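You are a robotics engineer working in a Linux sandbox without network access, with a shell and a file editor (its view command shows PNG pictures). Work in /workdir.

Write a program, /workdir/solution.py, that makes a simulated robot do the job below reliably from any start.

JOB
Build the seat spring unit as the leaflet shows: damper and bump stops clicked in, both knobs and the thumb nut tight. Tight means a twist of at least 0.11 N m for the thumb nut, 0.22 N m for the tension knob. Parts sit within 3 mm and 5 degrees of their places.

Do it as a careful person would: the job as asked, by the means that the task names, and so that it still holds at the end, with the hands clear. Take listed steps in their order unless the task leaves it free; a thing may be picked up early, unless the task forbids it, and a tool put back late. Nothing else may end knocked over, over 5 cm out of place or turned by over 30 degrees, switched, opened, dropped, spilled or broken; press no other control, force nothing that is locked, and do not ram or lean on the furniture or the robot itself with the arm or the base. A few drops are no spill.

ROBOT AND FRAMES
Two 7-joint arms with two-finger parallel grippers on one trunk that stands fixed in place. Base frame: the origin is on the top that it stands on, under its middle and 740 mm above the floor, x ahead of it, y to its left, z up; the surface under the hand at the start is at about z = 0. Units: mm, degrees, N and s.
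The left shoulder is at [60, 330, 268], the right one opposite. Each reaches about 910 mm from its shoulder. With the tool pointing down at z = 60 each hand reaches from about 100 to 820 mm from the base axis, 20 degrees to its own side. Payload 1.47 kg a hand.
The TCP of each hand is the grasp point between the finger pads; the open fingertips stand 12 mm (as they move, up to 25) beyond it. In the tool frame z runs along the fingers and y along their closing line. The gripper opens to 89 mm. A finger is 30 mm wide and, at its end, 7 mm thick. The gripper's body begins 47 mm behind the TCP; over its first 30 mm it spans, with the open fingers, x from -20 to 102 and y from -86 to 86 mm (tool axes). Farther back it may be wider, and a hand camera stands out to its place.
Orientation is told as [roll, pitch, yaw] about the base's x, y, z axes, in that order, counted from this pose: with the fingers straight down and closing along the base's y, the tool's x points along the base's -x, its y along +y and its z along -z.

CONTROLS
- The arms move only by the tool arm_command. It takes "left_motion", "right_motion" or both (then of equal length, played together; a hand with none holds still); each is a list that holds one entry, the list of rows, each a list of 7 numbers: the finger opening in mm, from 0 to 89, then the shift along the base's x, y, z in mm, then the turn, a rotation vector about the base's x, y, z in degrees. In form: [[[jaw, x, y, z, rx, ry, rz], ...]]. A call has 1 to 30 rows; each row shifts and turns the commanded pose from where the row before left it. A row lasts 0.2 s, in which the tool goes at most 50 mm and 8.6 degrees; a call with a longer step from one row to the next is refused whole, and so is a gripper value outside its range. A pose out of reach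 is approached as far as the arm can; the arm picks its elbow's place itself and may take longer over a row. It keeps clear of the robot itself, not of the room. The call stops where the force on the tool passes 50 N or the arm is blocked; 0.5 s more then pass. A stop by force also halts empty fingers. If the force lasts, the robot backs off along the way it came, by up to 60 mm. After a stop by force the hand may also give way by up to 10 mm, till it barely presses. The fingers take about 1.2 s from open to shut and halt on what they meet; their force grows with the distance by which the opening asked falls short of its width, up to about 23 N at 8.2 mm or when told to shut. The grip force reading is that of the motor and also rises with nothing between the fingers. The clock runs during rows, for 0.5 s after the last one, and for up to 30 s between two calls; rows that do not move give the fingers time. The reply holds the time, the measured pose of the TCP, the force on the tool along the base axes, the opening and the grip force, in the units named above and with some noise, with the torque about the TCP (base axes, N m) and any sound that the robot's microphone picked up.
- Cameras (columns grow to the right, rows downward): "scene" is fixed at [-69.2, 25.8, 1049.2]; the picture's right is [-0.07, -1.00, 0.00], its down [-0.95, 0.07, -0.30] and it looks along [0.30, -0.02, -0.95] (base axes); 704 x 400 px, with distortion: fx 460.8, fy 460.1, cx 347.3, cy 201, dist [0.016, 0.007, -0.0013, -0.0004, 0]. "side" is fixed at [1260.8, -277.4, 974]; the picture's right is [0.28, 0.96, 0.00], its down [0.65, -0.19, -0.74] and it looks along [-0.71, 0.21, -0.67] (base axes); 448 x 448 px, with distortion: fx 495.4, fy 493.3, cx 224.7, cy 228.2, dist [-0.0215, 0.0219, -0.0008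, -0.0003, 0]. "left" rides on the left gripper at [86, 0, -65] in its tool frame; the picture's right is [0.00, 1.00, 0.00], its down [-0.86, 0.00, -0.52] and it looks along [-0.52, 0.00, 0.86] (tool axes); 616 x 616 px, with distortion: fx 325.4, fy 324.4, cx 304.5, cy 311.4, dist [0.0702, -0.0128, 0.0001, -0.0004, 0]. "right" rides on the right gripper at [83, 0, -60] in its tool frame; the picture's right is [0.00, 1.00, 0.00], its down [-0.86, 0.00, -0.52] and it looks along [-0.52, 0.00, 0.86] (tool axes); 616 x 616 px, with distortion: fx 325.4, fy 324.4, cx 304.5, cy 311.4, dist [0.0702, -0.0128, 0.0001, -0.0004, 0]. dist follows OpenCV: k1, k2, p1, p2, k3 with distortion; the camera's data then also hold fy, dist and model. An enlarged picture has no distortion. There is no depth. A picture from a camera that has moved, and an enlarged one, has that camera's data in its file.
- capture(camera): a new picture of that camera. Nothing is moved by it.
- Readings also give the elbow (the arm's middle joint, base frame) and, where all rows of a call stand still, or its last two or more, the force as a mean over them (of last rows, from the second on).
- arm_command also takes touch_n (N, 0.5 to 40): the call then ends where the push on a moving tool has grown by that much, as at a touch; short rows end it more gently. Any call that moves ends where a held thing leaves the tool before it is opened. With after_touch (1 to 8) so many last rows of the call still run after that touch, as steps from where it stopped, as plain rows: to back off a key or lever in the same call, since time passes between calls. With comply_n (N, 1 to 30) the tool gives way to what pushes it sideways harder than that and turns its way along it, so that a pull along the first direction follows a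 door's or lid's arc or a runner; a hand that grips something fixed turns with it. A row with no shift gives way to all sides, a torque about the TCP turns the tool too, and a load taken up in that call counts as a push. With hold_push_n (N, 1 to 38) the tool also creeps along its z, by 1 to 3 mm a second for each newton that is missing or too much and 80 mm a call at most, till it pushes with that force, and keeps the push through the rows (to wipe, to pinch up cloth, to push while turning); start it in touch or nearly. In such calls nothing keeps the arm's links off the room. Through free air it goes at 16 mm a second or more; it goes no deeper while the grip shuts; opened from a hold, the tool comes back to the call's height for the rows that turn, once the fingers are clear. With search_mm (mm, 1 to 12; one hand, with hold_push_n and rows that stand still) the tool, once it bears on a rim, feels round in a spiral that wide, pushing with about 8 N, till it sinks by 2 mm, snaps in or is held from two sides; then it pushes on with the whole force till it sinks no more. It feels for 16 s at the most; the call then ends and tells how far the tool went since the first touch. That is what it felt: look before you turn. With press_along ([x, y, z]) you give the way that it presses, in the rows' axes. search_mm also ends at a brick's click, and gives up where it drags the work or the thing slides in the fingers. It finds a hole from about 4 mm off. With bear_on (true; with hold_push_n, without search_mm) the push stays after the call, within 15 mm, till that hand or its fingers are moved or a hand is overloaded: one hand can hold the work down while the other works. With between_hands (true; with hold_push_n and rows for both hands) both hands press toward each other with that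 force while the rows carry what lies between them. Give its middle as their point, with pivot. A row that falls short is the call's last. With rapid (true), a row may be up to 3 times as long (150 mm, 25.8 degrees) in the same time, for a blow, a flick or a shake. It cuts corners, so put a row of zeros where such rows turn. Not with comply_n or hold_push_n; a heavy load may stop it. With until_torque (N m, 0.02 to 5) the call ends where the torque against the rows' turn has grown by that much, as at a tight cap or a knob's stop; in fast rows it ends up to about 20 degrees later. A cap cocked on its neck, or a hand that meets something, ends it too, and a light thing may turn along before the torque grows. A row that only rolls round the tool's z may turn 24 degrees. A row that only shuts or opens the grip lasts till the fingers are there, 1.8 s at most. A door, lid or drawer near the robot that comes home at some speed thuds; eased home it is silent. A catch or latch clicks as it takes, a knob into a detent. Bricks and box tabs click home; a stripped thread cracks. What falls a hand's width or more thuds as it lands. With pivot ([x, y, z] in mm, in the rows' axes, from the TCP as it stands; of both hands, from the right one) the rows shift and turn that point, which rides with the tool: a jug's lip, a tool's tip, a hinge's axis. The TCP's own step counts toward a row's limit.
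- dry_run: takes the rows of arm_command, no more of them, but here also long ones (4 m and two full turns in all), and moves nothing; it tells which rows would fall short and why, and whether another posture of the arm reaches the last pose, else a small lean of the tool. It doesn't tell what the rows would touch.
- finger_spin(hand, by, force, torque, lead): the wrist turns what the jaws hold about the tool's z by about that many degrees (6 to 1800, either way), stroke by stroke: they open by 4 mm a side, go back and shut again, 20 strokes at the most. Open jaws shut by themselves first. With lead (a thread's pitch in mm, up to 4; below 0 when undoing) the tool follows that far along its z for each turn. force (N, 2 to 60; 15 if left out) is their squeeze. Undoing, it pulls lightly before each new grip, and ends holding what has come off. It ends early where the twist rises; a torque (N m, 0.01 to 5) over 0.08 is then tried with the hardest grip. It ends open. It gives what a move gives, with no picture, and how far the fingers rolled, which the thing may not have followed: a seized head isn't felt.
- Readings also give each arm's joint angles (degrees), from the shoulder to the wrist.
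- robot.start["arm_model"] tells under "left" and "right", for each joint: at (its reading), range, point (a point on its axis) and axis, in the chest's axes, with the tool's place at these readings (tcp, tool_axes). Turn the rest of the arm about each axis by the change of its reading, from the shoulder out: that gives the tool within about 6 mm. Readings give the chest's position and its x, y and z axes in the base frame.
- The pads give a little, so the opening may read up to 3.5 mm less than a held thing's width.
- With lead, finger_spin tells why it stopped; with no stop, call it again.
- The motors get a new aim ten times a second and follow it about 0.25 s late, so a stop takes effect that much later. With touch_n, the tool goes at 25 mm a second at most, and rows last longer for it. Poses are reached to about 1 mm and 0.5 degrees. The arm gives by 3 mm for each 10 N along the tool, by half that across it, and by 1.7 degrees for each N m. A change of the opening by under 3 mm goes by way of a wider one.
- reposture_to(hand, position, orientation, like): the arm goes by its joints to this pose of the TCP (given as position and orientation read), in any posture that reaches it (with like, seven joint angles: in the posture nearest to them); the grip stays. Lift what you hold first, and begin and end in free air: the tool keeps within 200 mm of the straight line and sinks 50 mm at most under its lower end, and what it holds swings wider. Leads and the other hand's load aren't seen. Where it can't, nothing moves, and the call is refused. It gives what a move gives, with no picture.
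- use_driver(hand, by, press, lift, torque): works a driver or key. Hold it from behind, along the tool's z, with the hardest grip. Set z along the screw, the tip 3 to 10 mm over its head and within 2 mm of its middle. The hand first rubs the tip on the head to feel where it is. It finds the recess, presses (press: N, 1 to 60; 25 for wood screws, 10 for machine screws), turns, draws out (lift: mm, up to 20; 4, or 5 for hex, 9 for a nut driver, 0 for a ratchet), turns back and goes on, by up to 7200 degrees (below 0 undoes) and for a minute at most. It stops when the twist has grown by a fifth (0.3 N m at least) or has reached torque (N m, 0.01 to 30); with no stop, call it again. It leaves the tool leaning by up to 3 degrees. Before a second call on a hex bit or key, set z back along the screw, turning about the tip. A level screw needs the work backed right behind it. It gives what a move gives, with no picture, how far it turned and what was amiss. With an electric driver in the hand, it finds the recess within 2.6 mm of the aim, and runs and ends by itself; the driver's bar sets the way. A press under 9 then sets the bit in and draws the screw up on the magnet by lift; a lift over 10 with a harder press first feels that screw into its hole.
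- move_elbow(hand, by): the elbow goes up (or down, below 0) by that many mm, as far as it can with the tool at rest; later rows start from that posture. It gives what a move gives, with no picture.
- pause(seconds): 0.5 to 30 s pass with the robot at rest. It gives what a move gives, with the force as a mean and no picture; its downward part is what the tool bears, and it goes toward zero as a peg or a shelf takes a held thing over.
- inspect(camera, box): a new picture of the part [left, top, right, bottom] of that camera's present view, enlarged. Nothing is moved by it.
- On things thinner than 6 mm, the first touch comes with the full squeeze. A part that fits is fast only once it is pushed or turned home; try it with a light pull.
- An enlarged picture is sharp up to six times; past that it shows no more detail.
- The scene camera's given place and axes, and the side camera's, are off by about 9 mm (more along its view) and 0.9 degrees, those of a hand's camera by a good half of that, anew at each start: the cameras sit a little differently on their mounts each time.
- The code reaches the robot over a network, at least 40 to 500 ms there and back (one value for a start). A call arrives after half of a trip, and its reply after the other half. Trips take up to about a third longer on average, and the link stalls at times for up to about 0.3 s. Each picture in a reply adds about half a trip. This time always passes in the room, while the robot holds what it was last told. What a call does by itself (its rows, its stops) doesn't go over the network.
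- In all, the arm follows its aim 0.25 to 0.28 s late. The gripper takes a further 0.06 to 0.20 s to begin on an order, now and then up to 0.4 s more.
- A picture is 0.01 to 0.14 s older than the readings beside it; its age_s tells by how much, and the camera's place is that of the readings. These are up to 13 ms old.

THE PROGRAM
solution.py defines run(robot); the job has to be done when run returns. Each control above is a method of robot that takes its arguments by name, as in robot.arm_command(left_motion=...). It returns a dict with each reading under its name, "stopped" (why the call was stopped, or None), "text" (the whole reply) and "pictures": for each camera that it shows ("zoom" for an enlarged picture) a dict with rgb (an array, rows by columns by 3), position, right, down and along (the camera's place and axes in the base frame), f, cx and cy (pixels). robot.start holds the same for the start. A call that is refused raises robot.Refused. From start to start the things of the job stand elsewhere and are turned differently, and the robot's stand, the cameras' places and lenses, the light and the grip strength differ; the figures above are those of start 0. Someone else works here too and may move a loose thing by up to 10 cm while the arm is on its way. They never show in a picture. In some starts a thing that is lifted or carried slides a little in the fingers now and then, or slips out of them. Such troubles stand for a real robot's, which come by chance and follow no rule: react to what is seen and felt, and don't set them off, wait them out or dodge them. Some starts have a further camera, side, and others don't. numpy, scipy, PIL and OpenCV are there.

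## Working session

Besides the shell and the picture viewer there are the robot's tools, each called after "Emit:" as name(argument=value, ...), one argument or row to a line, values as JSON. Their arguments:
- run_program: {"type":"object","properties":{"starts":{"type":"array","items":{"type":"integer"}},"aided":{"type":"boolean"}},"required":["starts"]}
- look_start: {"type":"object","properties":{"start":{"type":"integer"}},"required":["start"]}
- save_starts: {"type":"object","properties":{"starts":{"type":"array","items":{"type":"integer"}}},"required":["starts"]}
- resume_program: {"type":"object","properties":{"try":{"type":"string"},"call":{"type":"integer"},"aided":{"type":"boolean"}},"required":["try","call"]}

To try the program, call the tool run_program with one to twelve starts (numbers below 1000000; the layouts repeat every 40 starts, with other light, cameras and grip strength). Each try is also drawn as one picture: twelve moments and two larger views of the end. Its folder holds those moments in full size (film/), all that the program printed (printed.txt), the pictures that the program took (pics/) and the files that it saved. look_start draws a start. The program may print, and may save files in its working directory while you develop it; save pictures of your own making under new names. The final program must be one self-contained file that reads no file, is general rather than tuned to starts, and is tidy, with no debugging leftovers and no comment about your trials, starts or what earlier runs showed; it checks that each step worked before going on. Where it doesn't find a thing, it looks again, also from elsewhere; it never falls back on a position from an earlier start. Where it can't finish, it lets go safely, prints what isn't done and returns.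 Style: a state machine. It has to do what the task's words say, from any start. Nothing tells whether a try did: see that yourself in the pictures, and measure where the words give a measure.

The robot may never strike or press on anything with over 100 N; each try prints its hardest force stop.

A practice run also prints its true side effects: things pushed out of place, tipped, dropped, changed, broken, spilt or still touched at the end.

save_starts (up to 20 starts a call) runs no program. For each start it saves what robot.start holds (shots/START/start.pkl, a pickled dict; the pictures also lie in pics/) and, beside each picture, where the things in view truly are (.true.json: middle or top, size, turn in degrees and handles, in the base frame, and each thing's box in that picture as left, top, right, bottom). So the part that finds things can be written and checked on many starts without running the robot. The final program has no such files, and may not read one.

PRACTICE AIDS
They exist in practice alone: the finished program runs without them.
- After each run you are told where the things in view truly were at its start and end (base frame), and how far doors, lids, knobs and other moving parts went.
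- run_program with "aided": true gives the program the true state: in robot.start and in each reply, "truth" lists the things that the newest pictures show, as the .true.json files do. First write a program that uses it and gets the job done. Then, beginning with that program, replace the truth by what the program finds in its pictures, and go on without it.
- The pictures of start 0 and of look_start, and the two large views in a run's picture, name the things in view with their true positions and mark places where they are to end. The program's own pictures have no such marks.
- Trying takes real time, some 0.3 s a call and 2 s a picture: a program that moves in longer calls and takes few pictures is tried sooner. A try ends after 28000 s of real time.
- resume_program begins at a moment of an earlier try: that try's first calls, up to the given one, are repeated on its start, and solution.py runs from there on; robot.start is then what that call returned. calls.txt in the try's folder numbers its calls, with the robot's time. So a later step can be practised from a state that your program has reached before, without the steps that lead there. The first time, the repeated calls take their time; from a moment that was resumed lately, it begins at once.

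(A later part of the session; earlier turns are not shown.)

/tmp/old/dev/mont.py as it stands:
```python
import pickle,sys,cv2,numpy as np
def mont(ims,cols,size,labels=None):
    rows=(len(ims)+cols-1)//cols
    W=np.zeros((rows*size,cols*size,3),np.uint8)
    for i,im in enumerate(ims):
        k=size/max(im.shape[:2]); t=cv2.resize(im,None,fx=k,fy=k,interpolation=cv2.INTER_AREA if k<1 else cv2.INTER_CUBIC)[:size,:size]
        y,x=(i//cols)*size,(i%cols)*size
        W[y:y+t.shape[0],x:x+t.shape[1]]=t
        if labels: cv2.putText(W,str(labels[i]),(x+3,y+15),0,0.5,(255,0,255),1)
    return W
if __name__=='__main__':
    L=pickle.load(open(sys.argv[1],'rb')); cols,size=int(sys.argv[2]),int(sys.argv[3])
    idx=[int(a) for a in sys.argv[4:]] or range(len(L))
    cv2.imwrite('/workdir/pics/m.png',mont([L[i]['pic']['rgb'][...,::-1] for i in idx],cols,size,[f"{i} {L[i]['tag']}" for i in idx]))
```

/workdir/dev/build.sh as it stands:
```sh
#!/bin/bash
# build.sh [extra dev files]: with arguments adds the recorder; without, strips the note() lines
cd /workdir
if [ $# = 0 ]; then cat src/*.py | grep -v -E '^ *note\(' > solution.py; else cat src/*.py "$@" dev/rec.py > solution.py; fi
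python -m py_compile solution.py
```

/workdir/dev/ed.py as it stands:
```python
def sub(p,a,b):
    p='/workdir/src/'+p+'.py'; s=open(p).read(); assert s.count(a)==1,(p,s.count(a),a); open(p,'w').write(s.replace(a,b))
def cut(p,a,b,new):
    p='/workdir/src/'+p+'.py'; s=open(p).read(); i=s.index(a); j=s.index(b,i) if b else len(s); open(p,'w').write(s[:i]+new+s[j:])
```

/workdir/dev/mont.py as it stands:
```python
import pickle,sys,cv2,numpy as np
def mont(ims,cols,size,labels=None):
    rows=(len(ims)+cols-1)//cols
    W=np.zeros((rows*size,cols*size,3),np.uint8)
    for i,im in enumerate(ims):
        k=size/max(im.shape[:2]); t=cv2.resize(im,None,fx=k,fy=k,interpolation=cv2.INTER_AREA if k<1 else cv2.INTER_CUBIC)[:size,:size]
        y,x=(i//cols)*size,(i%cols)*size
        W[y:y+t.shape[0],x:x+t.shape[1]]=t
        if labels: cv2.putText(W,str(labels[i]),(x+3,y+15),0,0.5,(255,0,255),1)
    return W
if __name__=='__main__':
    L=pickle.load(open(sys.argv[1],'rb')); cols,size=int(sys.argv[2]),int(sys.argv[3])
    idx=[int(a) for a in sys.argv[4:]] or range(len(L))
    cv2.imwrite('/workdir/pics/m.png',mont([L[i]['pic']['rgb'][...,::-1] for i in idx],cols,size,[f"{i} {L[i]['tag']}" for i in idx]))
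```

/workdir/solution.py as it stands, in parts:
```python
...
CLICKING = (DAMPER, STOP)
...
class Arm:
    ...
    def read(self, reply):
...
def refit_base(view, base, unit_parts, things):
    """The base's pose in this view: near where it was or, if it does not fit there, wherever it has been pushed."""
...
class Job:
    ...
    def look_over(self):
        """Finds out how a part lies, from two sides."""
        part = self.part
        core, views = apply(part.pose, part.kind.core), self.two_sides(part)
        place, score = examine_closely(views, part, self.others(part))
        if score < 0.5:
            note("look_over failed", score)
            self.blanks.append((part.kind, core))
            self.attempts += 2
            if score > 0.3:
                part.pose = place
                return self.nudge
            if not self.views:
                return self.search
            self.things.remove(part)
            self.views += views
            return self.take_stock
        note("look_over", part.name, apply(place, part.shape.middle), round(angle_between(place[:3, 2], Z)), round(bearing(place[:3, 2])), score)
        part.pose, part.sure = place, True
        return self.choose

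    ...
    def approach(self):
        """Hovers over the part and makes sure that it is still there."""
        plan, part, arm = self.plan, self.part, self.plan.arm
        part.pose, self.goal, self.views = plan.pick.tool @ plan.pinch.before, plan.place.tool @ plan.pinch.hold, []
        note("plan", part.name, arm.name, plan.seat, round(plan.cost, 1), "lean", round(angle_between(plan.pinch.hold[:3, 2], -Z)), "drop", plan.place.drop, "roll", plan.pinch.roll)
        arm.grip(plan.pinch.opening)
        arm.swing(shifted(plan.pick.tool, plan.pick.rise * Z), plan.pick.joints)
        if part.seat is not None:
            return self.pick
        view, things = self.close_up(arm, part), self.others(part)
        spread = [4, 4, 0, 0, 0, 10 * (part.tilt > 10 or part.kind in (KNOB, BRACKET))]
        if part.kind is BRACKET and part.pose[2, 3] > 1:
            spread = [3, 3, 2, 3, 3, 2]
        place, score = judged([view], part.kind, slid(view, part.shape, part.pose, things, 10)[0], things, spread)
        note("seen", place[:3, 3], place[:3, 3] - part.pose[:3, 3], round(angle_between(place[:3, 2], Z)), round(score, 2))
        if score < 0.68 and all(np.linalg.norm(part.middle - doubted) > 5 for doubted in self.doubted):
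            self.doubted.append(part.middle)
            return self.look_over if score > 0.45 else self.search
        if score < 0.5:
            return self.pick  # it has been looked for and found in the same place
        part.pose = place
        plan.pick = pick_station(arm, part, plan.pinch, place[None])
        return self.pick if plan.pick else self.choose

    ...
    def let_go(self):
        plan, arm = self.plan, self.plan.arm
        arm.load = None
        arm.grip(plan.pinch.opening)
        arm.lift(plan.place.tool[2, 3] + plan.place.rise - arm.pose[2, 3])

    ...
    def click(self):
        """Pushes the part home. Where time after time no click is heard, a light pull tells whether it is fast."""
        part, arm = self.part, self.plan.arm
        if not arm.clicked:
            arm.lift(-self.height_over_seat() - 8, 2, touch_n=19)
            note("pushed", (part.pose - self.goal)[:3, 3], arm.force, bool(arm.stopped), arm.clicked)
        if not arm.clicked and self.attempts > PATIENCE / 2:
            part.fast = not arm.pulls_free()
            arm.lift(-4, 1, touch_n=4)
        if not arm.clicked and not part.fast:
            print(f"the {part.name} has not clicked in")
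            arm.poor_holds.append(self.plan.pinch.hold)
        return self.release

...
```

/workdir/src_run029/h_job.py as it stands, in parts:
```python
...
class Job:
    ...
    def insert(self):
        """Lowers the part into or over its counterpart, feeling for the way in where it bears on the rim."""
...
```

```bash
cd /workdir && python - <<'E'
import re,glob
for f in sorted(glob.glob('src/*.py')):
    s=open(f).read()
    s=re.sub(r'\n{4,}','\n\n\n',s).strip('\n')+'\n'
    if 'a_head' not in f: s='\n\n'+s
    open(f,'w').write(s)
E
bash dev/build.sh && wc solution.py && grep -n -i -E "note\(|_tb|REC|debug|todo|truth|start [0-9]|run [0-9]|trial|open\(|pickle" solution.py | grep -v -i -E "recover|direct|correct|rect" ; awk 'length>120' solution.py | wc -l; grep -n "#" solution.py | cut -c1-150; sed -n 1,104p solution.py
```

```text
  2416  15603 123492 solution.py
0
30:# ---------------------------------------------------------------- poses
106:# ---------------------------------------------------------------- solids
269:# ---------------------------------------------------------------- the things of the job
279:POST_END = Shape(Slab(plate(30, 30), POST_TOP - 4, POST_TOP - 2))  # where a part may perch on a post or on the rod
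295:    tilts: tuple  # how far it is tilted in the ways that it can lie other than upright
296:    band: tuple  # where the fingers take it: from and to which height, and how wide it is there
297:    seats: tuple  # how far along the base its places are
298:    height: float  # how high above the table it sits when mounted
299:    entry: float  # the height at which it meets its hole, post or rod
340:THREADS = {KNOB: (1.5, 0.22, 9.5), NUT: (1.25, 0.11, 7.5)}  # pitch, twist in N m that counts as tight, length
349:    seat: float = None  # how far along the base it sits, once it is on its post or in its hole
350:    fast: bool = False  # whether it has clicked in or is screwed tight
351:    home: bool = False  # whether it is all the way there, and fast if it has to be
352:    sure: bool = False  # whether it is known well enough how it lies
388:# ---------------------------------------------------------------- pictures
502:        if colour == "white":  # in the hand's shadow it is grey, which stands out only against the green bracket
614:# ---------------------------------------------------------------- the arms
736:        self.ground = None  # the outline of the part of the table on which the things stood at first
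757:    # Moving
979:    # Looking
1019:# ---------------------------------------------------------------- finding things
1022:PROPPED = (20, 40, 58, 75, 105, 122, 140, 160)  # tilts of a part that leans on another thing
1235:        if shape is KNOB.shape:  # its hub is of brass
1240:    share = 0.4 if colour == "white" else 0.6 if shape is DAMPER.shape else 1  # of the thing that shows its colour
1246:    turn = pose(turn=heading * Z) @ pose(turn=tilt * Y) @ pose(turn=30 * (kind is KNOB) * Z)  # a knob lies on two lobes
1461:            score -= 0.3  # the shadows on the base and the holes in the rack look much like a black part
1477:    swivels = kind is BRACKET and view.arm.width < 30  # held by a boss, it may turn about that
1493:    sight = unit(pivot - view.arm.mount[:3, 3])  # the picture tells little about the place along this line
1498:# ---------------------------------------------------------------- planning how to hold a part
1500:GAP = 12  # how much wider than a part the fingers stand at least while they pass it
1502:CUP_RIM, KNOB_LOBES, BOSS_BAND = (0, 5, 50), (12, 22, 43.3), (5, 24, 17.6)  # further bands that the fingers may take
1503:DROPS = {CUP: (0, 12, 24, 30, 36, 42, 48), SPRING: (0, 10, 20)}  # how far a part may be left to slide down its post
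1512:    slack: float = 2.0  # how far short of it the fingers may stop and still get a grip
1513:    roll: float = 0.0  # how far the closing fingers tip the part over, for a hand that cannot stand level
1547:    seat: float  # None where the part is only set down elsewhere on the table
1885:        asides = np.array(either_way(6, 12) if yaw % 180 == 90 else (0,))  # a finger's flat also pushes off centre
1897:# ---------------------------------------------------------------- the job
1899:PATIENCE = 40  # how many attempts one part gets
1929:    # What is known
1971:    # States: getting to know the table
2107:    # States: one part
2160:            return self.pick  # it has been looked for and found in the same place
2184:                arm.lift(5, touch_n=12)  # off the springs, it turns into line with the fingers
2320:            self.parts(BRACKET)[0].home = False  # where that is askew, the bush bears on the rim of its hole
2344:    # States: when something went wrong, and at the end
2394:            return self.release  # it may have fallen into its place
"""Builds the seat spring unit with two arms, as a state machine.

Lengths are in mm, angles in degrees, forces in N; poses are 4x4 matrices in the base frame.
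"""
import functools
import heapq
import itertools
from dataclasses import dataclass

import cv2
import numpy as np
from scipy.spatial.transform import Rotation

HANDS = ("left", "right")
X, Y, Z = np.eye(3)


class Trouble(Exception):
    """A step did not work out; the state machine decides how to go on."""


class Slipped(Trouble):
    """The part has left the fingers."""


class Declined(Trouble):
    """The robot would not make a move."""


# ---------------------------------------------------------------- poses

def unit(v):
    return v / np.maximum(np.linalg.norm(v, axis=-1, keepdims=True), 1e-9)


def pose(place=(0, 0, 0), turn=(0, 0, 0)):
    """The pose with this place and this rotation vector."""
    m = np.eye(4)
    m[:3, :3] = cv2.Rodrigues(np.radians(np.array(turn, float)))[0]
    m[:3, 3] = place
    return m


def frame(place, axes):
    """The pose with this place and these three axes."""
    return pose(place, Rotation.from_matrix(np.transpose(axes)).as_rotvec(degrees=True))


def apply(m, points):
    return np.asarray(points) @ m[:3, :3].T + m[:3, 3]


def inverse(m):
    return np.linalg.inv(m)


def shifted(m, by):
    return pose(by) @ m


def turn_between(a, b):
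    """The rotation vector, in base axes, that turns pose a into pose b."""
    return Rotation.from_matrix(b[:3, :3] @ a[:3, :3].T).as_rotvec(degrees=True)


def blend(a, b, share):
    """The pose so far along the straight way from a to b."""
    return pose(a[:3, 3] + share * (b - a)[:3, 3], share * turn_between(a, b)) @ shifted(a, -a[:3, 3])


def flat_distance(a, b):
    """How far apart the points are, seen from above."""
    return np.linalg.norm((a - b)[..., :2], axis=-1)


def angle_between(u, v):
    return float(np.degrees(np.arccos(np.clip(unit(u) @ unit(v), -1, 1))))


def bearing(v):
    return float(np.degrees(np.arctan2(v[1], v[0])))


def wrap(angle, period=360):
    return (angle + period / 2) % period - period / 2


def either_way(*sizes):
    return (0, *(sense * size for size in sizes for sense in (1, -1)))


def tool_pose(place, yaw, pitch=0.0, roll=0.0):
    """The tool pose for an orientation as the robot tells it."""
    m = pose(place)
    m[:3, :3] = Rotation.from_euler("xyz", [roll, pitch, yaw], degrees=True).as_matrix() * [-1, 1, -1]
    return m


def orientation(tool):
    """The roll, pitch and yaw of a tool pose."""
    yaw = bearing(-tool[:, 0])
    rest = (pose(turn=-yaw * Z) @ tool)[:3, :3] * [-1, 1, -1]
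    return [bearing([rest[1, 1], -rest[1, 2]]), bearing([rest[0, 0], -rest[2, 0]]), yaw]
```

```bash
cd /workdir && python - <<'E'
import ast,collections,re
src=open('solution.py').read(); T=ast.parse(src)
names=collections.Counter(n.id for n in ast.walk(T) if isinstance(n,ast.Name) and isinstance(n.ctx,ast.Load))
attrs=collections.Counter(n.attr for n in ast.walk(T) if isinstance(n,ast.Attribute) and isinstance(n.ctx,ast.Load))
for n in T.body:
    if isinstance(n,(ast.FunctionDef,ast.ClassDef)) and not names[n.name]: print('unused top',n.name)
    if isinstance(n,ast.Assign):
        for t in ast.walk(n.targets[0]):
            if isinstance(t,ast.Name) and not names[t.id]: print('unused const',t.id)
    if isinstance(n,(ast.Import,ast.ImportFrom)):
        for a in n.names:
            if not names[(a.asname or a.name).split('.')[0]]: print('unused import',a.name)
    if isinstance(n,ast.ClassDef):
        for m in n.body:
            if isinstance(m,ast.FunctionDef) and not m.name.startswith('__') and not attrs[m.name]: print('unused method',n.name,m.name)
for n in ast.walk(T):
    if isinstance(n,ast.Attribute) and isinstance(n.ctx,ast.Store) and not attrs[n.attr]: print('unused attr',n.attr,n.lineno)
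    if isinstance(n,ast.FunctionDef):
        loads={x.id for x in ast.walk(n) if isinstance(x,ast.Name) and isinstance(x.ctx,ast.Load)}
        for x in ast.walk(n):
            if isinstance(x,ast.Name) and isinstance(x.ctx,ast.Store) and x.id not in loads and x.id!='_': print('unused local',n.name,x.id,x.lineno)
        for a in n.args.args:
            if a.arg not in loads and a.arg!='self': print('unused arg',n.name,a.arg)
E
```

```text
unused arg model _
unused arg model _
unused local line_up plan 2243
```

```bash
cd /workdir && grep -n "def model" -B3 -A3 src/*.py | cut -c1-140; python - <<'E'
exec(open('dev/ed.py').read())
sub('h_job','''        plan, part, arm = self.plan, self.part, self.plan.arm
        place = refit_base(''','''        part, arm = self.part, self.plan.arm
        place = refit_base(''')
sub('h_job','''        part = self.part
        self.let_go()
        part.seat, part.fast = self.plan.seat, part.kind in CLICKING and (part.fast or self.plan.arm.clicked)
''','''        part, arm = self.part, self.plan.arm
        self.let_go()
        part.seat, part.fast = self.plan.seat, part.kind in CLICKING and (part.fast or arm.clicked)
''')
E
bash dev/build.sh && md5sum solution.py && cp solution.py dev/clean_030.py
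```

```text
src/f_find.py-104-    turn = np.median([wrap(bearing(place[:, 0]) - bearing(base[:, 0])) for place in places])
src/f_find.py-105-    mount = arm.mount = arm.mount @ pose(coarse[2:])
src/f_find.py-106-
src/f_find.py:107:    def model(x, view):
src/f_find.py-108-        return view.pose @ inverse(view.tool @ mount @ pose(x[3:6], x[6:9])) @ base @ level(x)
src/f_find.py-109-
src/f_find.py-110-    x, _ = align(views, BASE, model, [5, 5, 1, 5, 5, 5, 0.6, 0.6, 0.6], [5, 4, 3, 2, 1.5, 1, 0.7],
--
src/f_find.py-243-    """Fits the pose: shifts along the base's axes and turns about them, round the shape's middle."""
src/f_find.py-244-    middle = apply(place, shape.middle)
src/f_find.py-245-
src/f_find.py:246:    def model(x, _=None):
src/f_find.py-247-        return pose(middle + x[:3], x[3:]) @ shifted(place, -middle)
src/f_find.py-248-
src/f_find.py-249-    x, support = align(views, shape, model, np.maximum(spread, 1e-3), reaches, things)
--
src/f_find.py-464-    swivels = kind is BRACKET and view.arm.width < 30  # held by a boss, it may turn about that
src/f_find.py-465-    boss = np.sign(apply(inverse(hold), pivot)[0]) * STOP_X * X
src/f_find.py-466-
src/f_find.py:467:    def model(x, _=None):
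src/f_find.py-468-        return view.tool @ pose(pivot + x[:3], x[3:6]) @ shifted(hold, -pivot) @ pose(boss, x[6] * Z) @ pose(-boss)
src/f_find.py-469-
src/f_find.py-470-    def fit(spread, reaches, start=0.0):
33aad2faf41dd77238a0f9e8ba94aca7  solution.py
```

Emit:
run_program(
  starts=[235,237,239,200,201,206,211,214,215,218,231],
)

```text
start 235: the program ran to its end; ended at 1345 s after 397 calls; force stops 0; side effects: none; picture: runs/030_start235/film.png
truly, at the start (base frame, mm): spring unit base middle [380.0, 50.0, 64.0], turned -90.0 degrees; seat bracket middle [279.0, 154.0, 24.0], turned -89.0 degrees; rubber buffer middle [245.0, -212.0, 6.0], turned 92.0 degrees; spring cup middle [244.0, 338.0, 10.0], turned -102.0 degrees; coil spring middle [544.0, 373.0, 36.0], turned 42.0 degrees; guide bush middle [63.0, -130.0, 14.0], turned -95.0 degrees; spring cup middle [409.0, 348.0, 10.0], turned 82.0 degrees; coil spring middle [459.0, 247.0, 36.0], turned -119.0 degrees; guide bush middle [473.0, -143.0, 14.0], turned 148.0 degrees; damper middle [491.0, -319.0, 55.0], turned -90.0 degrees; thumb nut middle [372.0, -198.0, 9.0], turned 140.0 degrees; bump stop middle [176.0, -311.0, 24.0], turned -40.0 degrees; tension knob middle [198.0, -72.0, 12.0], turned -158.0 degrees; bump stop middle [594.0, -267.0, 24.0], turned 58.0 degrees; tension knob middle [135.0, -25.0, 12.0], turned -177.0 degrees; leaflet middle [639.0, 50.0, 133.0], turned -90.0 degrees
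truly, at the end (base frame, mm): spring unit base middle [380.0, 50.0, 64.0], turned -90.0 degrees; seat bracket middle [381.0, 51.0, 101.0], turned -90.0 degrees; rubber buffer middle [379.0, 50.0, 100.0], turned -57.0 degrees; spring cup middle [380.0, -49.0, 21.0], turned -163.0 degrees; guide bush middle [380.0, -50.0, 94.0], turned 129.0 degrees; spring cup middle [380.0, 150.0, 21.0], turned 113.0 degrees; coil spring middle [380.0, 150.0, 53.0], turned -104.0 degrees; guide bush middle [380.0, 150.0, 94.0], turned -32.0 degrees; damper middle [380.0, 50.0, 67.0], turned -46.0 degrees; thumb nut middle [380.0, 50.0, 114.0], turned -163.0 degrees; bump stop middle [380.0, 2.0, 27.0], turned -53.0 degrees; tension knob middle [380.0, 150.0, 119.0], turned 165.0 degrees; bump stop middle [380.0, 98.0, 27.0], turned -123.0 degrees; tension knob middle [380.0, -50.0, 119.0], turned 69.0 degrees
the bump stop has not clicked in

start 237: the program ran to its end; ended at 1177 s after 404 calls; force stops 0; side effects: none; picture: runs/030_start237/film.png
truly, at the start (base frame, mm): spring unit base middle [380.0, -50.0, 64.0], turned -90.0 degrees; seat bracket middle [157.0, 63.0, 18.0], turned 118.0 degrees; rubber buffer middle [350.0, -302.0, 6.0], turned 132.0 degrees; spring cup middle [412.0, 226.0, 10.0], turned -179.0 degrees; coil spring middle [413.0, 306.0, 36.0], turned 130.0 degrees; guide bush middle [485.0, -74.0, 14.0], turned -148.0 degrees; spring cup middle [241.0, 317.0, 10.0], turned -97.0 degrees; coil spring middle [422.0, 157.0, 36.0], turned -172.0 degrees; guide bush middle [155.0, -234.0, 14.0], turned -52.0 degrees; damper middle [521.0, -415.0, 55.0], turned -78.0 degrees; thumb nut middle [303.0, -222.0, 9.0], turned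 91.0 degrees; bump stop middle [452.0, -226.0, 24.0], turned -126.0 degrees; tension knob middle [227.0, -280.0, 12.0], turned -178.0 degrees; bump stop middle [369.0, -520.0, 24.0], turned -166.0 degrees; tension knob middle [155.0, -154.0, 12.0], turned 130.0 degrees; leaflet middle [639.0, -50.0, 133.0], turned -90.0 degrees
truly, at the end (base frame, mm): spring unit base middle [380.0, -50.0, 64.0], turned -90.0 degrees; seat bracket middle [380.0, -51.0, 101.0], turned 89.0 degrees; rubber buffer middle [379.0, -50.0, 100.0], turned -138.0 degrees; spring cup middle [381.0, 50.0, 21.0], turned 13.0 degrees; coil spring middle [378.0, -150.0, 53.0], turned 176.0 degrees; guide bush middle [379.0, -150.0, 94.0], turned 79.0 degrees; spring cup middle [379.0, -150.0, 21.0], turned -164.0 degrees; coil spring middle [382.0, 50.0, 53.0], turned -67.0 degrees; guide bush middle [380.0, 50.0, 94.0], turned 172.0 degrees; damper middle [380.0, -50.0, 67.0], turned -33.0 degrees; thumb nut middle [380.0, -50.0, 114.0], turned 76.0 degrees; bump stop middle [380.0, -2.0, 27.0], turned -7.0 degrees; tension knob middle [380.0, -150.0, 119.0], turned 125.0 degrees; bump stop middle [380.0, -98.0, 27.0], turned -60.0 degrees; tension knob middle [380.0, 50.0, 119.0], turned -52.0 degrees

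start 239: the program ran to its end; ended at 1338 s after 457 calls; force stops 0; side effects: none; picture: runs/030_start239/film.png
truly, at the start (base frame, mm): spring unit base middle [550.0, -80.0, 64.0], turned 180.0 degrees; seat bracket middle [554.0, 36.0, 24.0], turned 175.0 degrees; rubber buffer middle [359.0, 114.0, 6.0], turned 55.0 degrees; spring cup middle [861.0, -184.0, 10.0], turned -170.0 degrees; coil spring middle [716.0, -178.0, 36.0], turned -13.0 degrees; guide bush middle [281.0, 54.0, 14.0], turned -16.0 degrees; spring cup middle [721.0, 145.0, 10.0], turned 34.0 degrees; coil spring middle [769.0, -91.0, 36.0], turned -174.0 degrees; guide bush middle [91.0, -137.0, 14.0], turned 109.0 degrees; damper middle [173.0, -193.0, 55.0], turned 173.0 degrees; thumb nut middle [366.0, -84.0, 9.0], turned -24.0 degrees; bump stop middle [536.0, -187.0, 24.0], turned -102.0 degrees; tension knob middle [211.0, 159.0, 12.0], turned 119.0 degrees; bump stop middle [274.0, 125.0, 24.0], turned -67.0 degrees; tension knob middle [615.0, 136.0, 12.0], turned -94.0 degrees; parts rack middle [231.0, -174.0, 9.0], turned 173.0 degrees
truly, at the end (base frame, mm): spring unit base middle [550.0, -80.0, 64.0], turned 180.0 degrees; seat bracket middle [549.0, -81.0, 101.0], turned 180.0 degrees; rubber buffer middle [550.0, -80.0, 100.0], turned 84.0 degrees; spring cup middle [649.0, -81.0, 21.0], turned -99.0 degrees; coil spring middle [648.0, -81.0, 53.0], turned 1.0 degrees; guide bush middle [450.0, -80.0, 94.0], turned 164.0 degrees; spring cup middle [450.0, -81.0, 21.0], turned -5.0 degrees; coil spring middle [449.0, -82.0, 53.0], turned 96.0 degrees; guide bush middle [650.0, -80.0, 94.0], turned -56.0 degrees; damper middle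 [550.0, -80.0, 67.0], turned 9.0 degrees; thumb nut middle [550.0, -80.0, 114.0], turned 75.0 degrees; bump stop middle [598.0, -80.0, 27.0], turned -86.0 degrees; tension knob middle [650.0, -80.0, 119.0], turned 29.0 degrees; bump stop middle [502.0, -80.0, 27.0], turned 129.0 degrees; tension knob middle [450.0, -80.0, 119.0], turned 168.0 degrees
pick: the part slipped out of the fingers

start 200: the program ran to its end; ended at 1384 s after 467 calls; force stops 0; side effects: none; picture: runs/030_start200/film.png
truly, at the start (base frame, mm): spring unit base middle [302.0, 52.0, 64.0], turned 90.0 degrees; seat bracket middle [134.0, -19.0, 22.0], turned 83.0 degrees; rubber buffer middle [505.0, -249.0, 6.0], turned 134.0 degrees; spring cup middle [200.0, 239.0, 10.0], turned 157.0 degrees; coil spring middle [428.0, 201.0, 36.0], turned 98.0 degrees; guide bush middle [268.0, -121.0, 14.0], turned 3.0 degrees; spring cup middle [489.0, 364.0, 10.0], turned 79.0 degrees; coil spring middle [433.0, 13.0, 36.0], turned -11.0 degrees; guide bush middle [239.0, -263.0, 14.0], turned 116.0 degrees; damper middle [396.0, -355.0, 55.0], turned -90.0 degrees; thumb nut middle [584.0, -281.0, 9.0], turned -35.0 degrees; bump stop middle [330.0, -134.0, 24.0], turned 73.0 degrees; tension knob middle [418.0, -449.0, 12.0], turned -94.0 degrees; bump stop middle [524.0, -290.0, 12.0], turned 25.0 degrees; tension knob middle [269.0, -382.0, 12.0], turned -65.0 degrees; parts rack middle [370.0, -300.0, 9.0], turned -90.0 degrees
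truly, at the end (base frame, mm): spring unit base middle [302.0, 52.0, 64.0], turned 90.0 degrees; seat bracket middle [301.0, 52.0, 101.0], turned 90.0 degrees; rubber buffer middle [302.0, 52.0, 100.0], turned -64.0 degrees; spring cup middle [302.0, -49.0, 21.0], turned 127.0 degrees; coil spring middle [302.0, -49.0, 53.0], turned 143.0 degrees; guide bush middle [302.0, -48.0, 94.0], turned 4.0 degrees; spring cup middle [301.0, 153.0, 21.0], turned -124.0 degrees; coil spring middle [302.0, 154.0, 53.0], turned -40.0 degrees; guide bush middle [301.0, 152.0, 94.0], turned 41.0 degrees; damper middle [302.0, 52.0, 67.0], turned -30.0 degrees; thumb nut middle [302.0, 52.0, 114.0], turned -21.0 degrees; bump stop middle [302.0, 100.0, 27.0], turned 178.0 degrees; tension knob middle [301.0, 152.0, 119.0], turned -81.0 degrees; bump stop middle [302.0, 4.0, 27.0], turned 105.0 degrees; tension knob middle [302.0, -48.0, 119.0], turned 133.0 degrees
pick: the fingers did not close on the spring cup as they should
it is not clear how the bracket sits in the fingers

start 201: the program ran to its end; ended at 1244 s after 430 calls; force stops 0; side effects: none; picture: runs/030_start201/film.png
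truly, at the start (base frame, mm): spring unit base middle [331.0, -127.0, 64.0], turned 91.0 degrees; seat bracket middle [99.0, -155.0, 15.0], turned 174.0 degrees; rubber buffer middle [511.0, -411.0, 6.0], turned 78.0 degrees; spring cup middle [405.0, 263.0, 10.0], turned -148.0 degrees; coil spring middle [323.0, 117.0, 36.0], turned -154.0 degrees; guide bush middle [360.0, -587.0, 14.0], turned -162.0 degrees; spring cup middle [504.0, 144.0, 10.0], turned -42.0 degrees; coil spring middle [157.0, 74.0, 36.0], turned -12.0 degrees; guide bush middle [247.0, -494.0, 14.0], turned -83.0 degrees; damper middle [392.0, -489.0, 55.0], turned -93.0 degrees; thumb nut middle [268.0, -323.0, 9.0], turned -112.0 degrees; bump stop middle [252.0, -378.0, 24.0], turned -28.0 degrees; tension knob middle [431.0, -256.0, 12.0], turned 126.0 degrees; bump stop middle [452.0, -109.0, 24.0], turned 162.0 degrees; tension knob middle [154.0, -393.0, 12.0], turned 167.0 degrees; leaflet middle [586.0, -142.0, 133.0], turned -91.0 degrees
truly, at the end (base frame, mm): spring unit base middle [331.0, -127.0, 64.0], turned 91.0 degrees; seat bracket middle [331.0, -126.0, 101.0], turned -90.0 degrees; rubber buffer middle [331.0, -127.0, 100.0], turned 48.0 degrees; spring cup middle [331.0, -227.0, 21.0], turned -102.0 degrees; coil spring middle [331.0, -28.0, 53.0], turned -79.0 degrees; guide bush middle [329.0, -27.0, 94.0], turned 93.0 degrees; spring cup middle [330.0, -28.0, 21.0], turned 170.0 degrees; coil spring middle [330.0, -227.0, 53.0], turned -87.0 degrees; guide bush middle [332.0, -227.0, 94.0], turned 46.0 degrees; damper middle [331.0, -127.0, 67.0], turned -49.0 degrees; thumb nut middle [331.0, -127.0, 114.0], turned 111.0 degrees; bump stop middle [331.0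, -175.0, 27.0], turned -89.0 degrees; tension knob middle [330.0, -27.0, 119.0], turned 1.0 degrees; bump stop middle [330.0, -79.0, 27.0], turned 57.0 degrees; tension knob middle [332.0, -227.0, 119.0], turned 92.0 degrees
pick: the part slipped out of the fingers
pick: the part slipped out of the fingers

start 206: the program ran to its end; ended at 1141 s after 381 calls; force stops 0; side effects: none; picture: runs/030_start206/film.png
truly, at the start (base frame, mm): spring unit base middle [380.0, 50.0, 64.0], turned -90.0 degrees; seat bracket middle [168.0, 70.0, 23.0], turned 116.0 degrees; rubber buffer middle [245.0, -344.0, 6.0], turned -16.0 degrees; spring cup middle [268.0, 432.0, 10.0], turned 114.0 degrees; coil spring middle [152.0, 246.0, 36.0], turned -66.0 degrees; guide bush middle [89.0, -207.0, 14.0], turned 85.0 degrees; spring cup middle [402.0, 319.0, 10.0], turned 177.0 degrees; coil spring middle [477.0, 327.0, 36.0], turned 132.0 degrees; guide bush middle [265.0, -115.0, 14.0], turned -133.0 degrees; damper middle [495.0, -298.0, 55.0], turned -87.0 degrees; thumb nut middle [191.0, -340.0, 9.0], turned 176.0 degrees; bump stop middle [495.0, 5.0, 24.0], turned 22.0 degrees; tension knob middle [315.0, -308.0, 12.0], turned 114.0 degrees; bump stop middle [419.0, -428.0, 24.0], turned -62.0 degrees; tension knob middle [366.0, -151.0, 12.0], turned -85.0 degrees; bracket rest middle [206.0, 61.0, 6.0], turned -74.0 degrees
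truly, at the end (base frame, mm): spring unit base middle [380.0, 50.0, 64.0], turned -90.0 degrees; seat bracket middle [379.0, 50.0, 101.0], turned 90.0 degrees; rubber buffer middle [379.0, 49.0, 100.0], turned -94.0 degrees; spring cup middle [380.0, -49.0, 21.0], turned -58.0 degrees; coil spring middle [380.0, -49.0, 53.0], turned -110.0 degrees; guide bush middle [379.0, 150.0, 94.0], turned -83.0 degrees; spring cup middle [379.0, 149.0, 21.0], turned 128.0 degrees; coil spring middle [379.0, 148.0, 53.0], turned 177.0 degrees; guide bush middle [380.0, -50.0, 94.0], turned -44.0 degrees; damper middle [380.0, 50.0, 67.0], turned -42.0 degrees; thumb nut middle [380.0, 50.0, 114.0], turned 58.0 degrees; bump stop middle [380.0, 2.0, 27.0], turned -98.0 degrees; tension knob middle [380.0, -50.0, 119.0], turned 112.0 degrees; bump stop middle [380.0, 98.0, 27.0], turned 148.0 degrees; tension knob middle [380.0, 150.0, 119.0], turned -162.0 degrees

start 211: the program ran to its end; ended at 1204 s after 405 calls; force stops 0; side effects: none; picture: runs/030_start211/film.png
truly, at the start (base frame, mm): spring unit base middle [446.0, -191.0, 64.0], turned -45.0 degrees; seat bracket middle [296.0, -374.0, 18.0], turned -81.0 degrees; rubber buffer middle [448.0, -498.0, 6.0], turned -171.0 degrees; spring cup middle [132.0, -172.0, 10.0], turned -62.0 degrees; coil spring middle [231.0, -31.0, 36.0], turned -97.0 degrees; guide bush middle [500.0, -423.0, 14.0], turned 149.0 degrees; spring cup middle [127.0, 122.0, 10.0], turned 58.0 degrees; coil spring middle [535.0, -141.0, 36.0], turned -117.0 degrees; guide bush middle [554.0, -447.0, 14.0], turned 141.0 degrees; damper middle [741.0, -357.0, 55.0], turned -42.0 degrees; thumb nut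 middle [595.0, -184.0, 9.0], turned -4.0 degrees; bump stop middle [529.0, -375.0, 24.0], turned -49.0 degrees; tension knob middle [692.0, -542.0, 12.0], turned 87.0 degrees; bump stop middle [860.0, -283.0, 24.0], turned 28.0 degrees; tension knob middle [780.0, -493.0, 12.0], turned -158.0 degrees; leaflet middle [682.0, -72.0, 133.0], turned -44.0 degrees
truly, at the end (base frame, mm): spring unit base middle [445.0, -191.0, 64.0], turned -45.0 degrees; seat bracket middle [445.0, -191.0, 101.0], turned -45.0 degrees; rubber buffer middle [445.0, -191.0, 100.0], turned -69.0 degrees; spring cup middle [517.0, -262.0, 21.0], turned -153.0 degrees; coil spring middle [374.0, -122.0, 53.0], turned 38.0 degrees; guide bush middle [375.0, -121.0, 94.0], turned -119.0 degrees; spring cup middle [375.0, -121.0, 21.0], turned 171.0 degrees; coil spring middle [516.0, -263.0, 53.0], turned -180.0 degrees; guide bush middle [517.0, -262.0, 94.0], turned 127.0 degrees; damper middle [445.0, -191.0, 67.0], turned -148.0 degrees; thumb nut middle [445.0, -191.0, 114.0], turned -3.0 degrees; bump stop middle [411.0, -157.0, 27.0], turned 177.0 degrees; tension knob middle [374.0, -120.0, 119.0], turned 149.0 degrees; bump stop middle [479.0, -225.0, 27.0], turned 28.0 degrees; tension knob middle [516.0, -261.0, 119.0], turned 121.0 degrees
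pick: the fingers did not close on the spring as they should

start 214: the program ran to its end; ended at 1160 s after 399 calls; force stops 0; side effects: none; picture: runs/030_start214/film.png
truly, at the start (base frame, mm): spring unit base middle [330.0, 100.0, 64.0], turned -90.0 degrees; seat bracket middle [134.0, 163.0, 15.0], turned 174.0 degrees; rubber buffer middle [396.0, -189.0, 6.0], turned -142.0 degrees; spring cup middle [436.0, 260.0, 10.0], turned 166.0 degrees; coil spring middle [340.0, 306.0, 36.0], turned -153.0 degrees; guide bush middle [105.0, -67.0, 14.0], turned -118.0 degrees; spring cup middle [238.0, 278.0, 10.0], turned 180.0 degrees; coil spring middle [404.0, 484.0, 36.0], turned 83.0 degrees; guide bush middle [533.0, -175.0, 14.0], turned -159.0 degrees; damper middle [333.0, -251.0, 55.0], turned -89.0 degrees; thumb nut middle [443.0, -352.0, 9.0], turned 35.0 degrees; bump stop middle [416.0, 3.0, 24.0], turned 115.0 degrees; tension knob middle [181.0, -244.0, 12.0], turned 118.0 degrees; bump stop middle [165.0, -170.0, 24.0], turned -160.0 degrees; tension knob middle [412.0, -113.0, 12.0], turned 155.0 degrees; parts rack middle [306.0, -196.0, 9.0], turned -89.0 degrees
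truly, at the end (base frame, mm): spring unit base middle [330.0, 100.0, 64.0], turned -90.0 degrees; seat bracket middle [330.0, 99.0, 101.0], turned -90.0 degrees; rubber buffer middle [329.0, 101.0, 100.0], turned -144.0 degrees; spring cup middle [330.0, 0.0, 21.0], turned 134.0 degrees; coil spring middle [331.0, 200.0, 53.0], turned 105.0 degrees; guide bush middle [330.0, 0.0, 94.0], turned -178.0 degrees; spring cup middle [330.0, 200.0, 21.0], turned 65.0 degrees; coil spring middle [330.0, -1.0, 53.0], turned 97.0 degrees; guide bush middle [330.0, 199.0, 94.0], turned 22.0 degrees; damper middle [330.0, 100.0, 67.0], turned 1.0 degrees; thumb nut middle [330.0, 100.0, 114.0], turned 67.0 degrees; bump stop middle [330.0, 148.0, 27.0], turned 175.0 degrees; tension knob middle [329.0, 0.0, 119.0], turned -45.0 degrees; bump stop middle [330.0, 52.0, 27.0], turned 95.0 degrees; tension knob middle [330.0, 200.0, 119.0], turned 74.0 degrees

start 215: the program ran to its end; ended at 1423 s after 449 calls; force stops 0; side effects: none; picture: runs/030_start215/film.png
truly, at the start (base frame, mm): spring unit base middle [330.0, 0.0, 64.0], turned -90.0 degrees; seat bracket middle [265.0, 206.0, 12.0], turned -173.0 degrees; rubber buffer middle [104.0, -131.0, 6.0], turned 41.0 degrees; spring cup middle [70.0, 106.0, 10.0], turned -145.0 degrees; coil spring middle [440.0, 148.0, 36.0], turned -106.0 degrees; guide bush middle [438.0, -186.0, 14.0], turned -133.0 degrees; spring cup middle [392.0, 313.0, 10.0], turned -152.0 degrees; coil spring middle [261.0, 402.0, 36.0], turned 57.0 degrees; guide bush middle [267.0, -269.0, 14.0], turned -77.0 degrees; damper middle [384.0, -389.0, 55.0], turned -103.0 degrees; thumb nut middle [240.0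, -146.0, 9.0], turned 0.0 degrees; bump stop middle [491.0, -347.0, 24.0], turned -93.0 degrees; tension knob middle [79.0, -65.0, 12.0], turned 43.0 degrees; bump stop middle [361.0, -178.0, 24.0], turned -38.0 degrees; tension knob middle [446.0, -86.0, 12.0], turned -80.0 degrees; leaflet middle [589.0, 0.0, 133.0], turned -90.0 degrees
truly, at the end (base frame, mm): spring unit base middle [330.0, 0.0, 64.0], turned -90.0 degrees; seat bracket middle [330.0, 1.0, 101.0], turned -90.0 degrees; rubber buffer middle [330.0, 0.0, 100.0], turned 56.0 degrees; spring cup middle [330.0, -100.0, 21.0], turned -112.0 degrees; coil spring middle [329.0, 99.0, 53.0], turned -106.0 degrees; guide bush middle [331.0, 100.0, 94.0], turned 2.0 degrees; spring cup middle [330.0, 99.0, 21.0], turned -94.0 degrees; coil spring middle [331.0, -99.0, 53.0], turned -48.0 degrees; guide bush middle [331.0, -100.0, 94.0], turned -137.0 degrees; damper middle [330.0, 0.0, 67.0], turned -43.0 degrees; thumb nut middle [330.0, 0.0, 114.0], turned 59.0 degrees; bump stop middle [330.0, -48.0, 27.0], turned -23.0 degrees; tension knob middle [330.0, -100.0, 119.0], turned -43.0 degrees; bump stop middle [330.0, 48.0, 27.0], turned 111.0 degrees; tension knob middle [330.0, 100.0, 119.0], turned -137.0 degrees
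pick: the part slipped out of the fingers
carry: the part slipped out of the fingers
the spring cup is not in its place

start 218: the program ran to its end; ended at 1160 s after 409 calls; force stops 0; side effects: none; picture: runs/030_start218/film.png
truly, at the start (base frame, mm): spring unit base middle [454.0, -137.0, 64.0], turned -34.0 degrees; seat bracket middle [344.0, -415.0, 21.0], turned -158.0 degrees; rubber buffer middle [837.0, -322.0, 6.0], turned -27.0 degrees; spring cup middle [175.0, 102.0, 10.0], turned -100.0 degrees; coil spring middle [235.0, -8.0, 36.0], turned 106.0 degrees; guide bush middle [377.0, -221.0, 14.0], turned -169.0 degrees; spring cup middle [435.0, 139.0, 10.0], turned -37.0 degrees; coil spring middle [172.0, -83.0, 36.0], turned -8.0 degrees; guide bush middle [774.0, -509.0, 14.0], turned 122.0 degrees; damper middle [744.0, -416.0, 55.0], turned -43.0 degrees; thumb nut middle [834.0, -441.0, 9.0], turned -120.0 degrees; bump stop middle [507.0, -346.0, 24.0], turned 144.0 degrees; tension knob middle [535.0, -496.0, 12.0], turned 66.0 degrees; bump stop middle [618.0, -499.0, 24.0], turned 80.0 degrees; tension knob middle [428.0, -563.0, 12.0], turned -146.0 degrees; leaflet middle [685.0, -74.0, 133.0], turned -45.0 degrees
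truly, at the end (base frame, mm): spring unit base middle [454.0, -137.0, 64.0], turned -34.0 degrees; seat bracket middle [454.0, -137.0, 101.0], turned -34.0 degrees; rubber buffer middle [454.0, -137.0, 100.0], turned -136.0 degrees; spring cup middle [371.0, -82.0, 21.0], turned 38.0 degrees; coil spring middle [371.0, -83.0, 53.0], turned -109.0 degrees; guide bush middle [371.0, -82.0, 94.0], turned -54.0 degrees; spring cup middle [537.0, -193.0, 21.0], turned 30.0 degrees; coil spring middle [538.0, -193.0, 53.0], turned -108.0 degrees; guide bush middle [537.0, -192.0, 94.0], turned 133.0 degrees; damper middle [454.0, -137.0, 67.0], turned -2.0 degrees; thumb nut middle [454.0, -137.0, 114.0], turned -169.0 degrees; bump stop middle [494.0, -164.0, 27.0], turned 125.0 degrees; tension knob middle [371.0, -81.0, 119.0], turned 159.0 degrees; bump stop middle [414.0, -110.0, 27.0], turned -14.0 degrees; tension knob middle [537.0, -193.0, 119.0], turned -102.0 degrees
pick: the fingers did not close on the spring cup as they should

start 231: the program ran to its end; ended at 1415 s after 473 calls; force stops 0; side effects: none; picture: runs/030_start231/film.png
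truly, at the start (base frame, mm): spring unit base middle [380.0, -50.0, 64.0], turned -90.0 degrees; seat bracket middle [171.0, -47.0, 14.0], turned 43.0 degrees; rubber buffer middle [288.0, -427.0, 6.0], turned 31.0 degrees; spring cup middle [354.0, 181.0, 10.0], turned 129.0 degrees; coil spring middle [586.0, 272.0, 36.0], turned -10.0 degrees; guide bush middle [490.0, -488.0, 14.0], turned -164.0 degrees; spring cup middle [303.0, 328.0, 10.0], turned 134.0 degrees; coil spring middle [475.0, 78.0, 36.0], turned 105.0 degrees; guide bush middle [474.0, -154.0, 14.0], turned -6.0 degrees; damper middle [444.0, -386.0, 55.0], turned -87.0 degrees; thumb nut middle [254.0, -371.0, 9.0], turned 147.0 degrees; bump stop middle [310.0, -348.0, 24.0], turned 134.0 degrees; tension knob middle [166.0, -213.0, 12.0], turned 97.0 degrees; bump stop middle [541.0, -306.0, 24.0], turned 60.0 degrees; tension knob middle [285.0, -223.0, 12.0], turned 177.0 degrees; parts rack middle [415.0, -333.0, 9.0], turned -87.0 degrees
truly, at the end (base frame, mm): spring unit base middle [380.0, -50.0, 64.0], turned -90.0 degrees; seat bracket middle [379.0, -50.0, 101.0], turned 90.0 degrees; rubber buffer middle [380.0, -50.0, 100.0], turned 29.0 degrees; coil spring middle [381.0, -151.0, 53.0], turned 35.0 degrees; guide bush middle [380.0, 49.0, 94.0], turned 135.0 degrees; spring cup middle [380.0, -151.0, 21.0], turned -25.0 degrees; coil spring middle [380.0, 48.0, 53.0], turned 60.0 degrees; guide bush middle [379.0, -150.0, 94.0], turned -53.0 degrees; damper middle [380.0, -50.0, 67.0], turned -44.0 degrees; thumb nut middle [380.0, -50.0, 114.0], turned 42.0 degrees; bump stop middle [380.0, -98.0, 27.0], turned -135.0 degrees; tension knob middle [380.0, -150.0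, 119.0], turned 65.0 degrees; bump stop middle [380.0, -2.0, 27.0], turned -157.0 degrees; tension knob middle [380.0, 50.0, 119.0], turned 128.0 degrees
pick: the fingers did not close on the guide bush as they should
carry: the part slipped out of the fingers
carry: the part slipped out of the fingers
```

```bash
cd /workdir && ls runs/030_start235/ runs/030_start235/film | head -40; python - <<'E'
import glob,os,cv2,sys
sys.path.insert(0,'dev')
from mont import mont
ims=[];lab=[]
for r in ('235','231'):
    f=sorted(glob.glob(f'runs/030_start{r}/pics/*.png'),key=lambda f:int(os.path.basename(f).split('_')[0]))
    f=[x for x in f if 'zoom' not in x][-6:]
    for x in f[::2]: ims.append(cv2.imread(x)); lab.append(r+' '+os.path.basename(x))
cv2.imwrite('pics/m.png',mont(ims,3,430,lab))
E
```

```text
runs/030_start235/:
calls.txt
film
film.png
pics
printed.txt
solution.py

runs/030_start235/film:
00_0s.png
01_37s.png
02_65s.png
03_107s.png
04_180s.png
05_272s.png
06_347s.png
07_487s.png
08_711s.png
09_1033s.png
10_1150s.png
11_1345s.png
```

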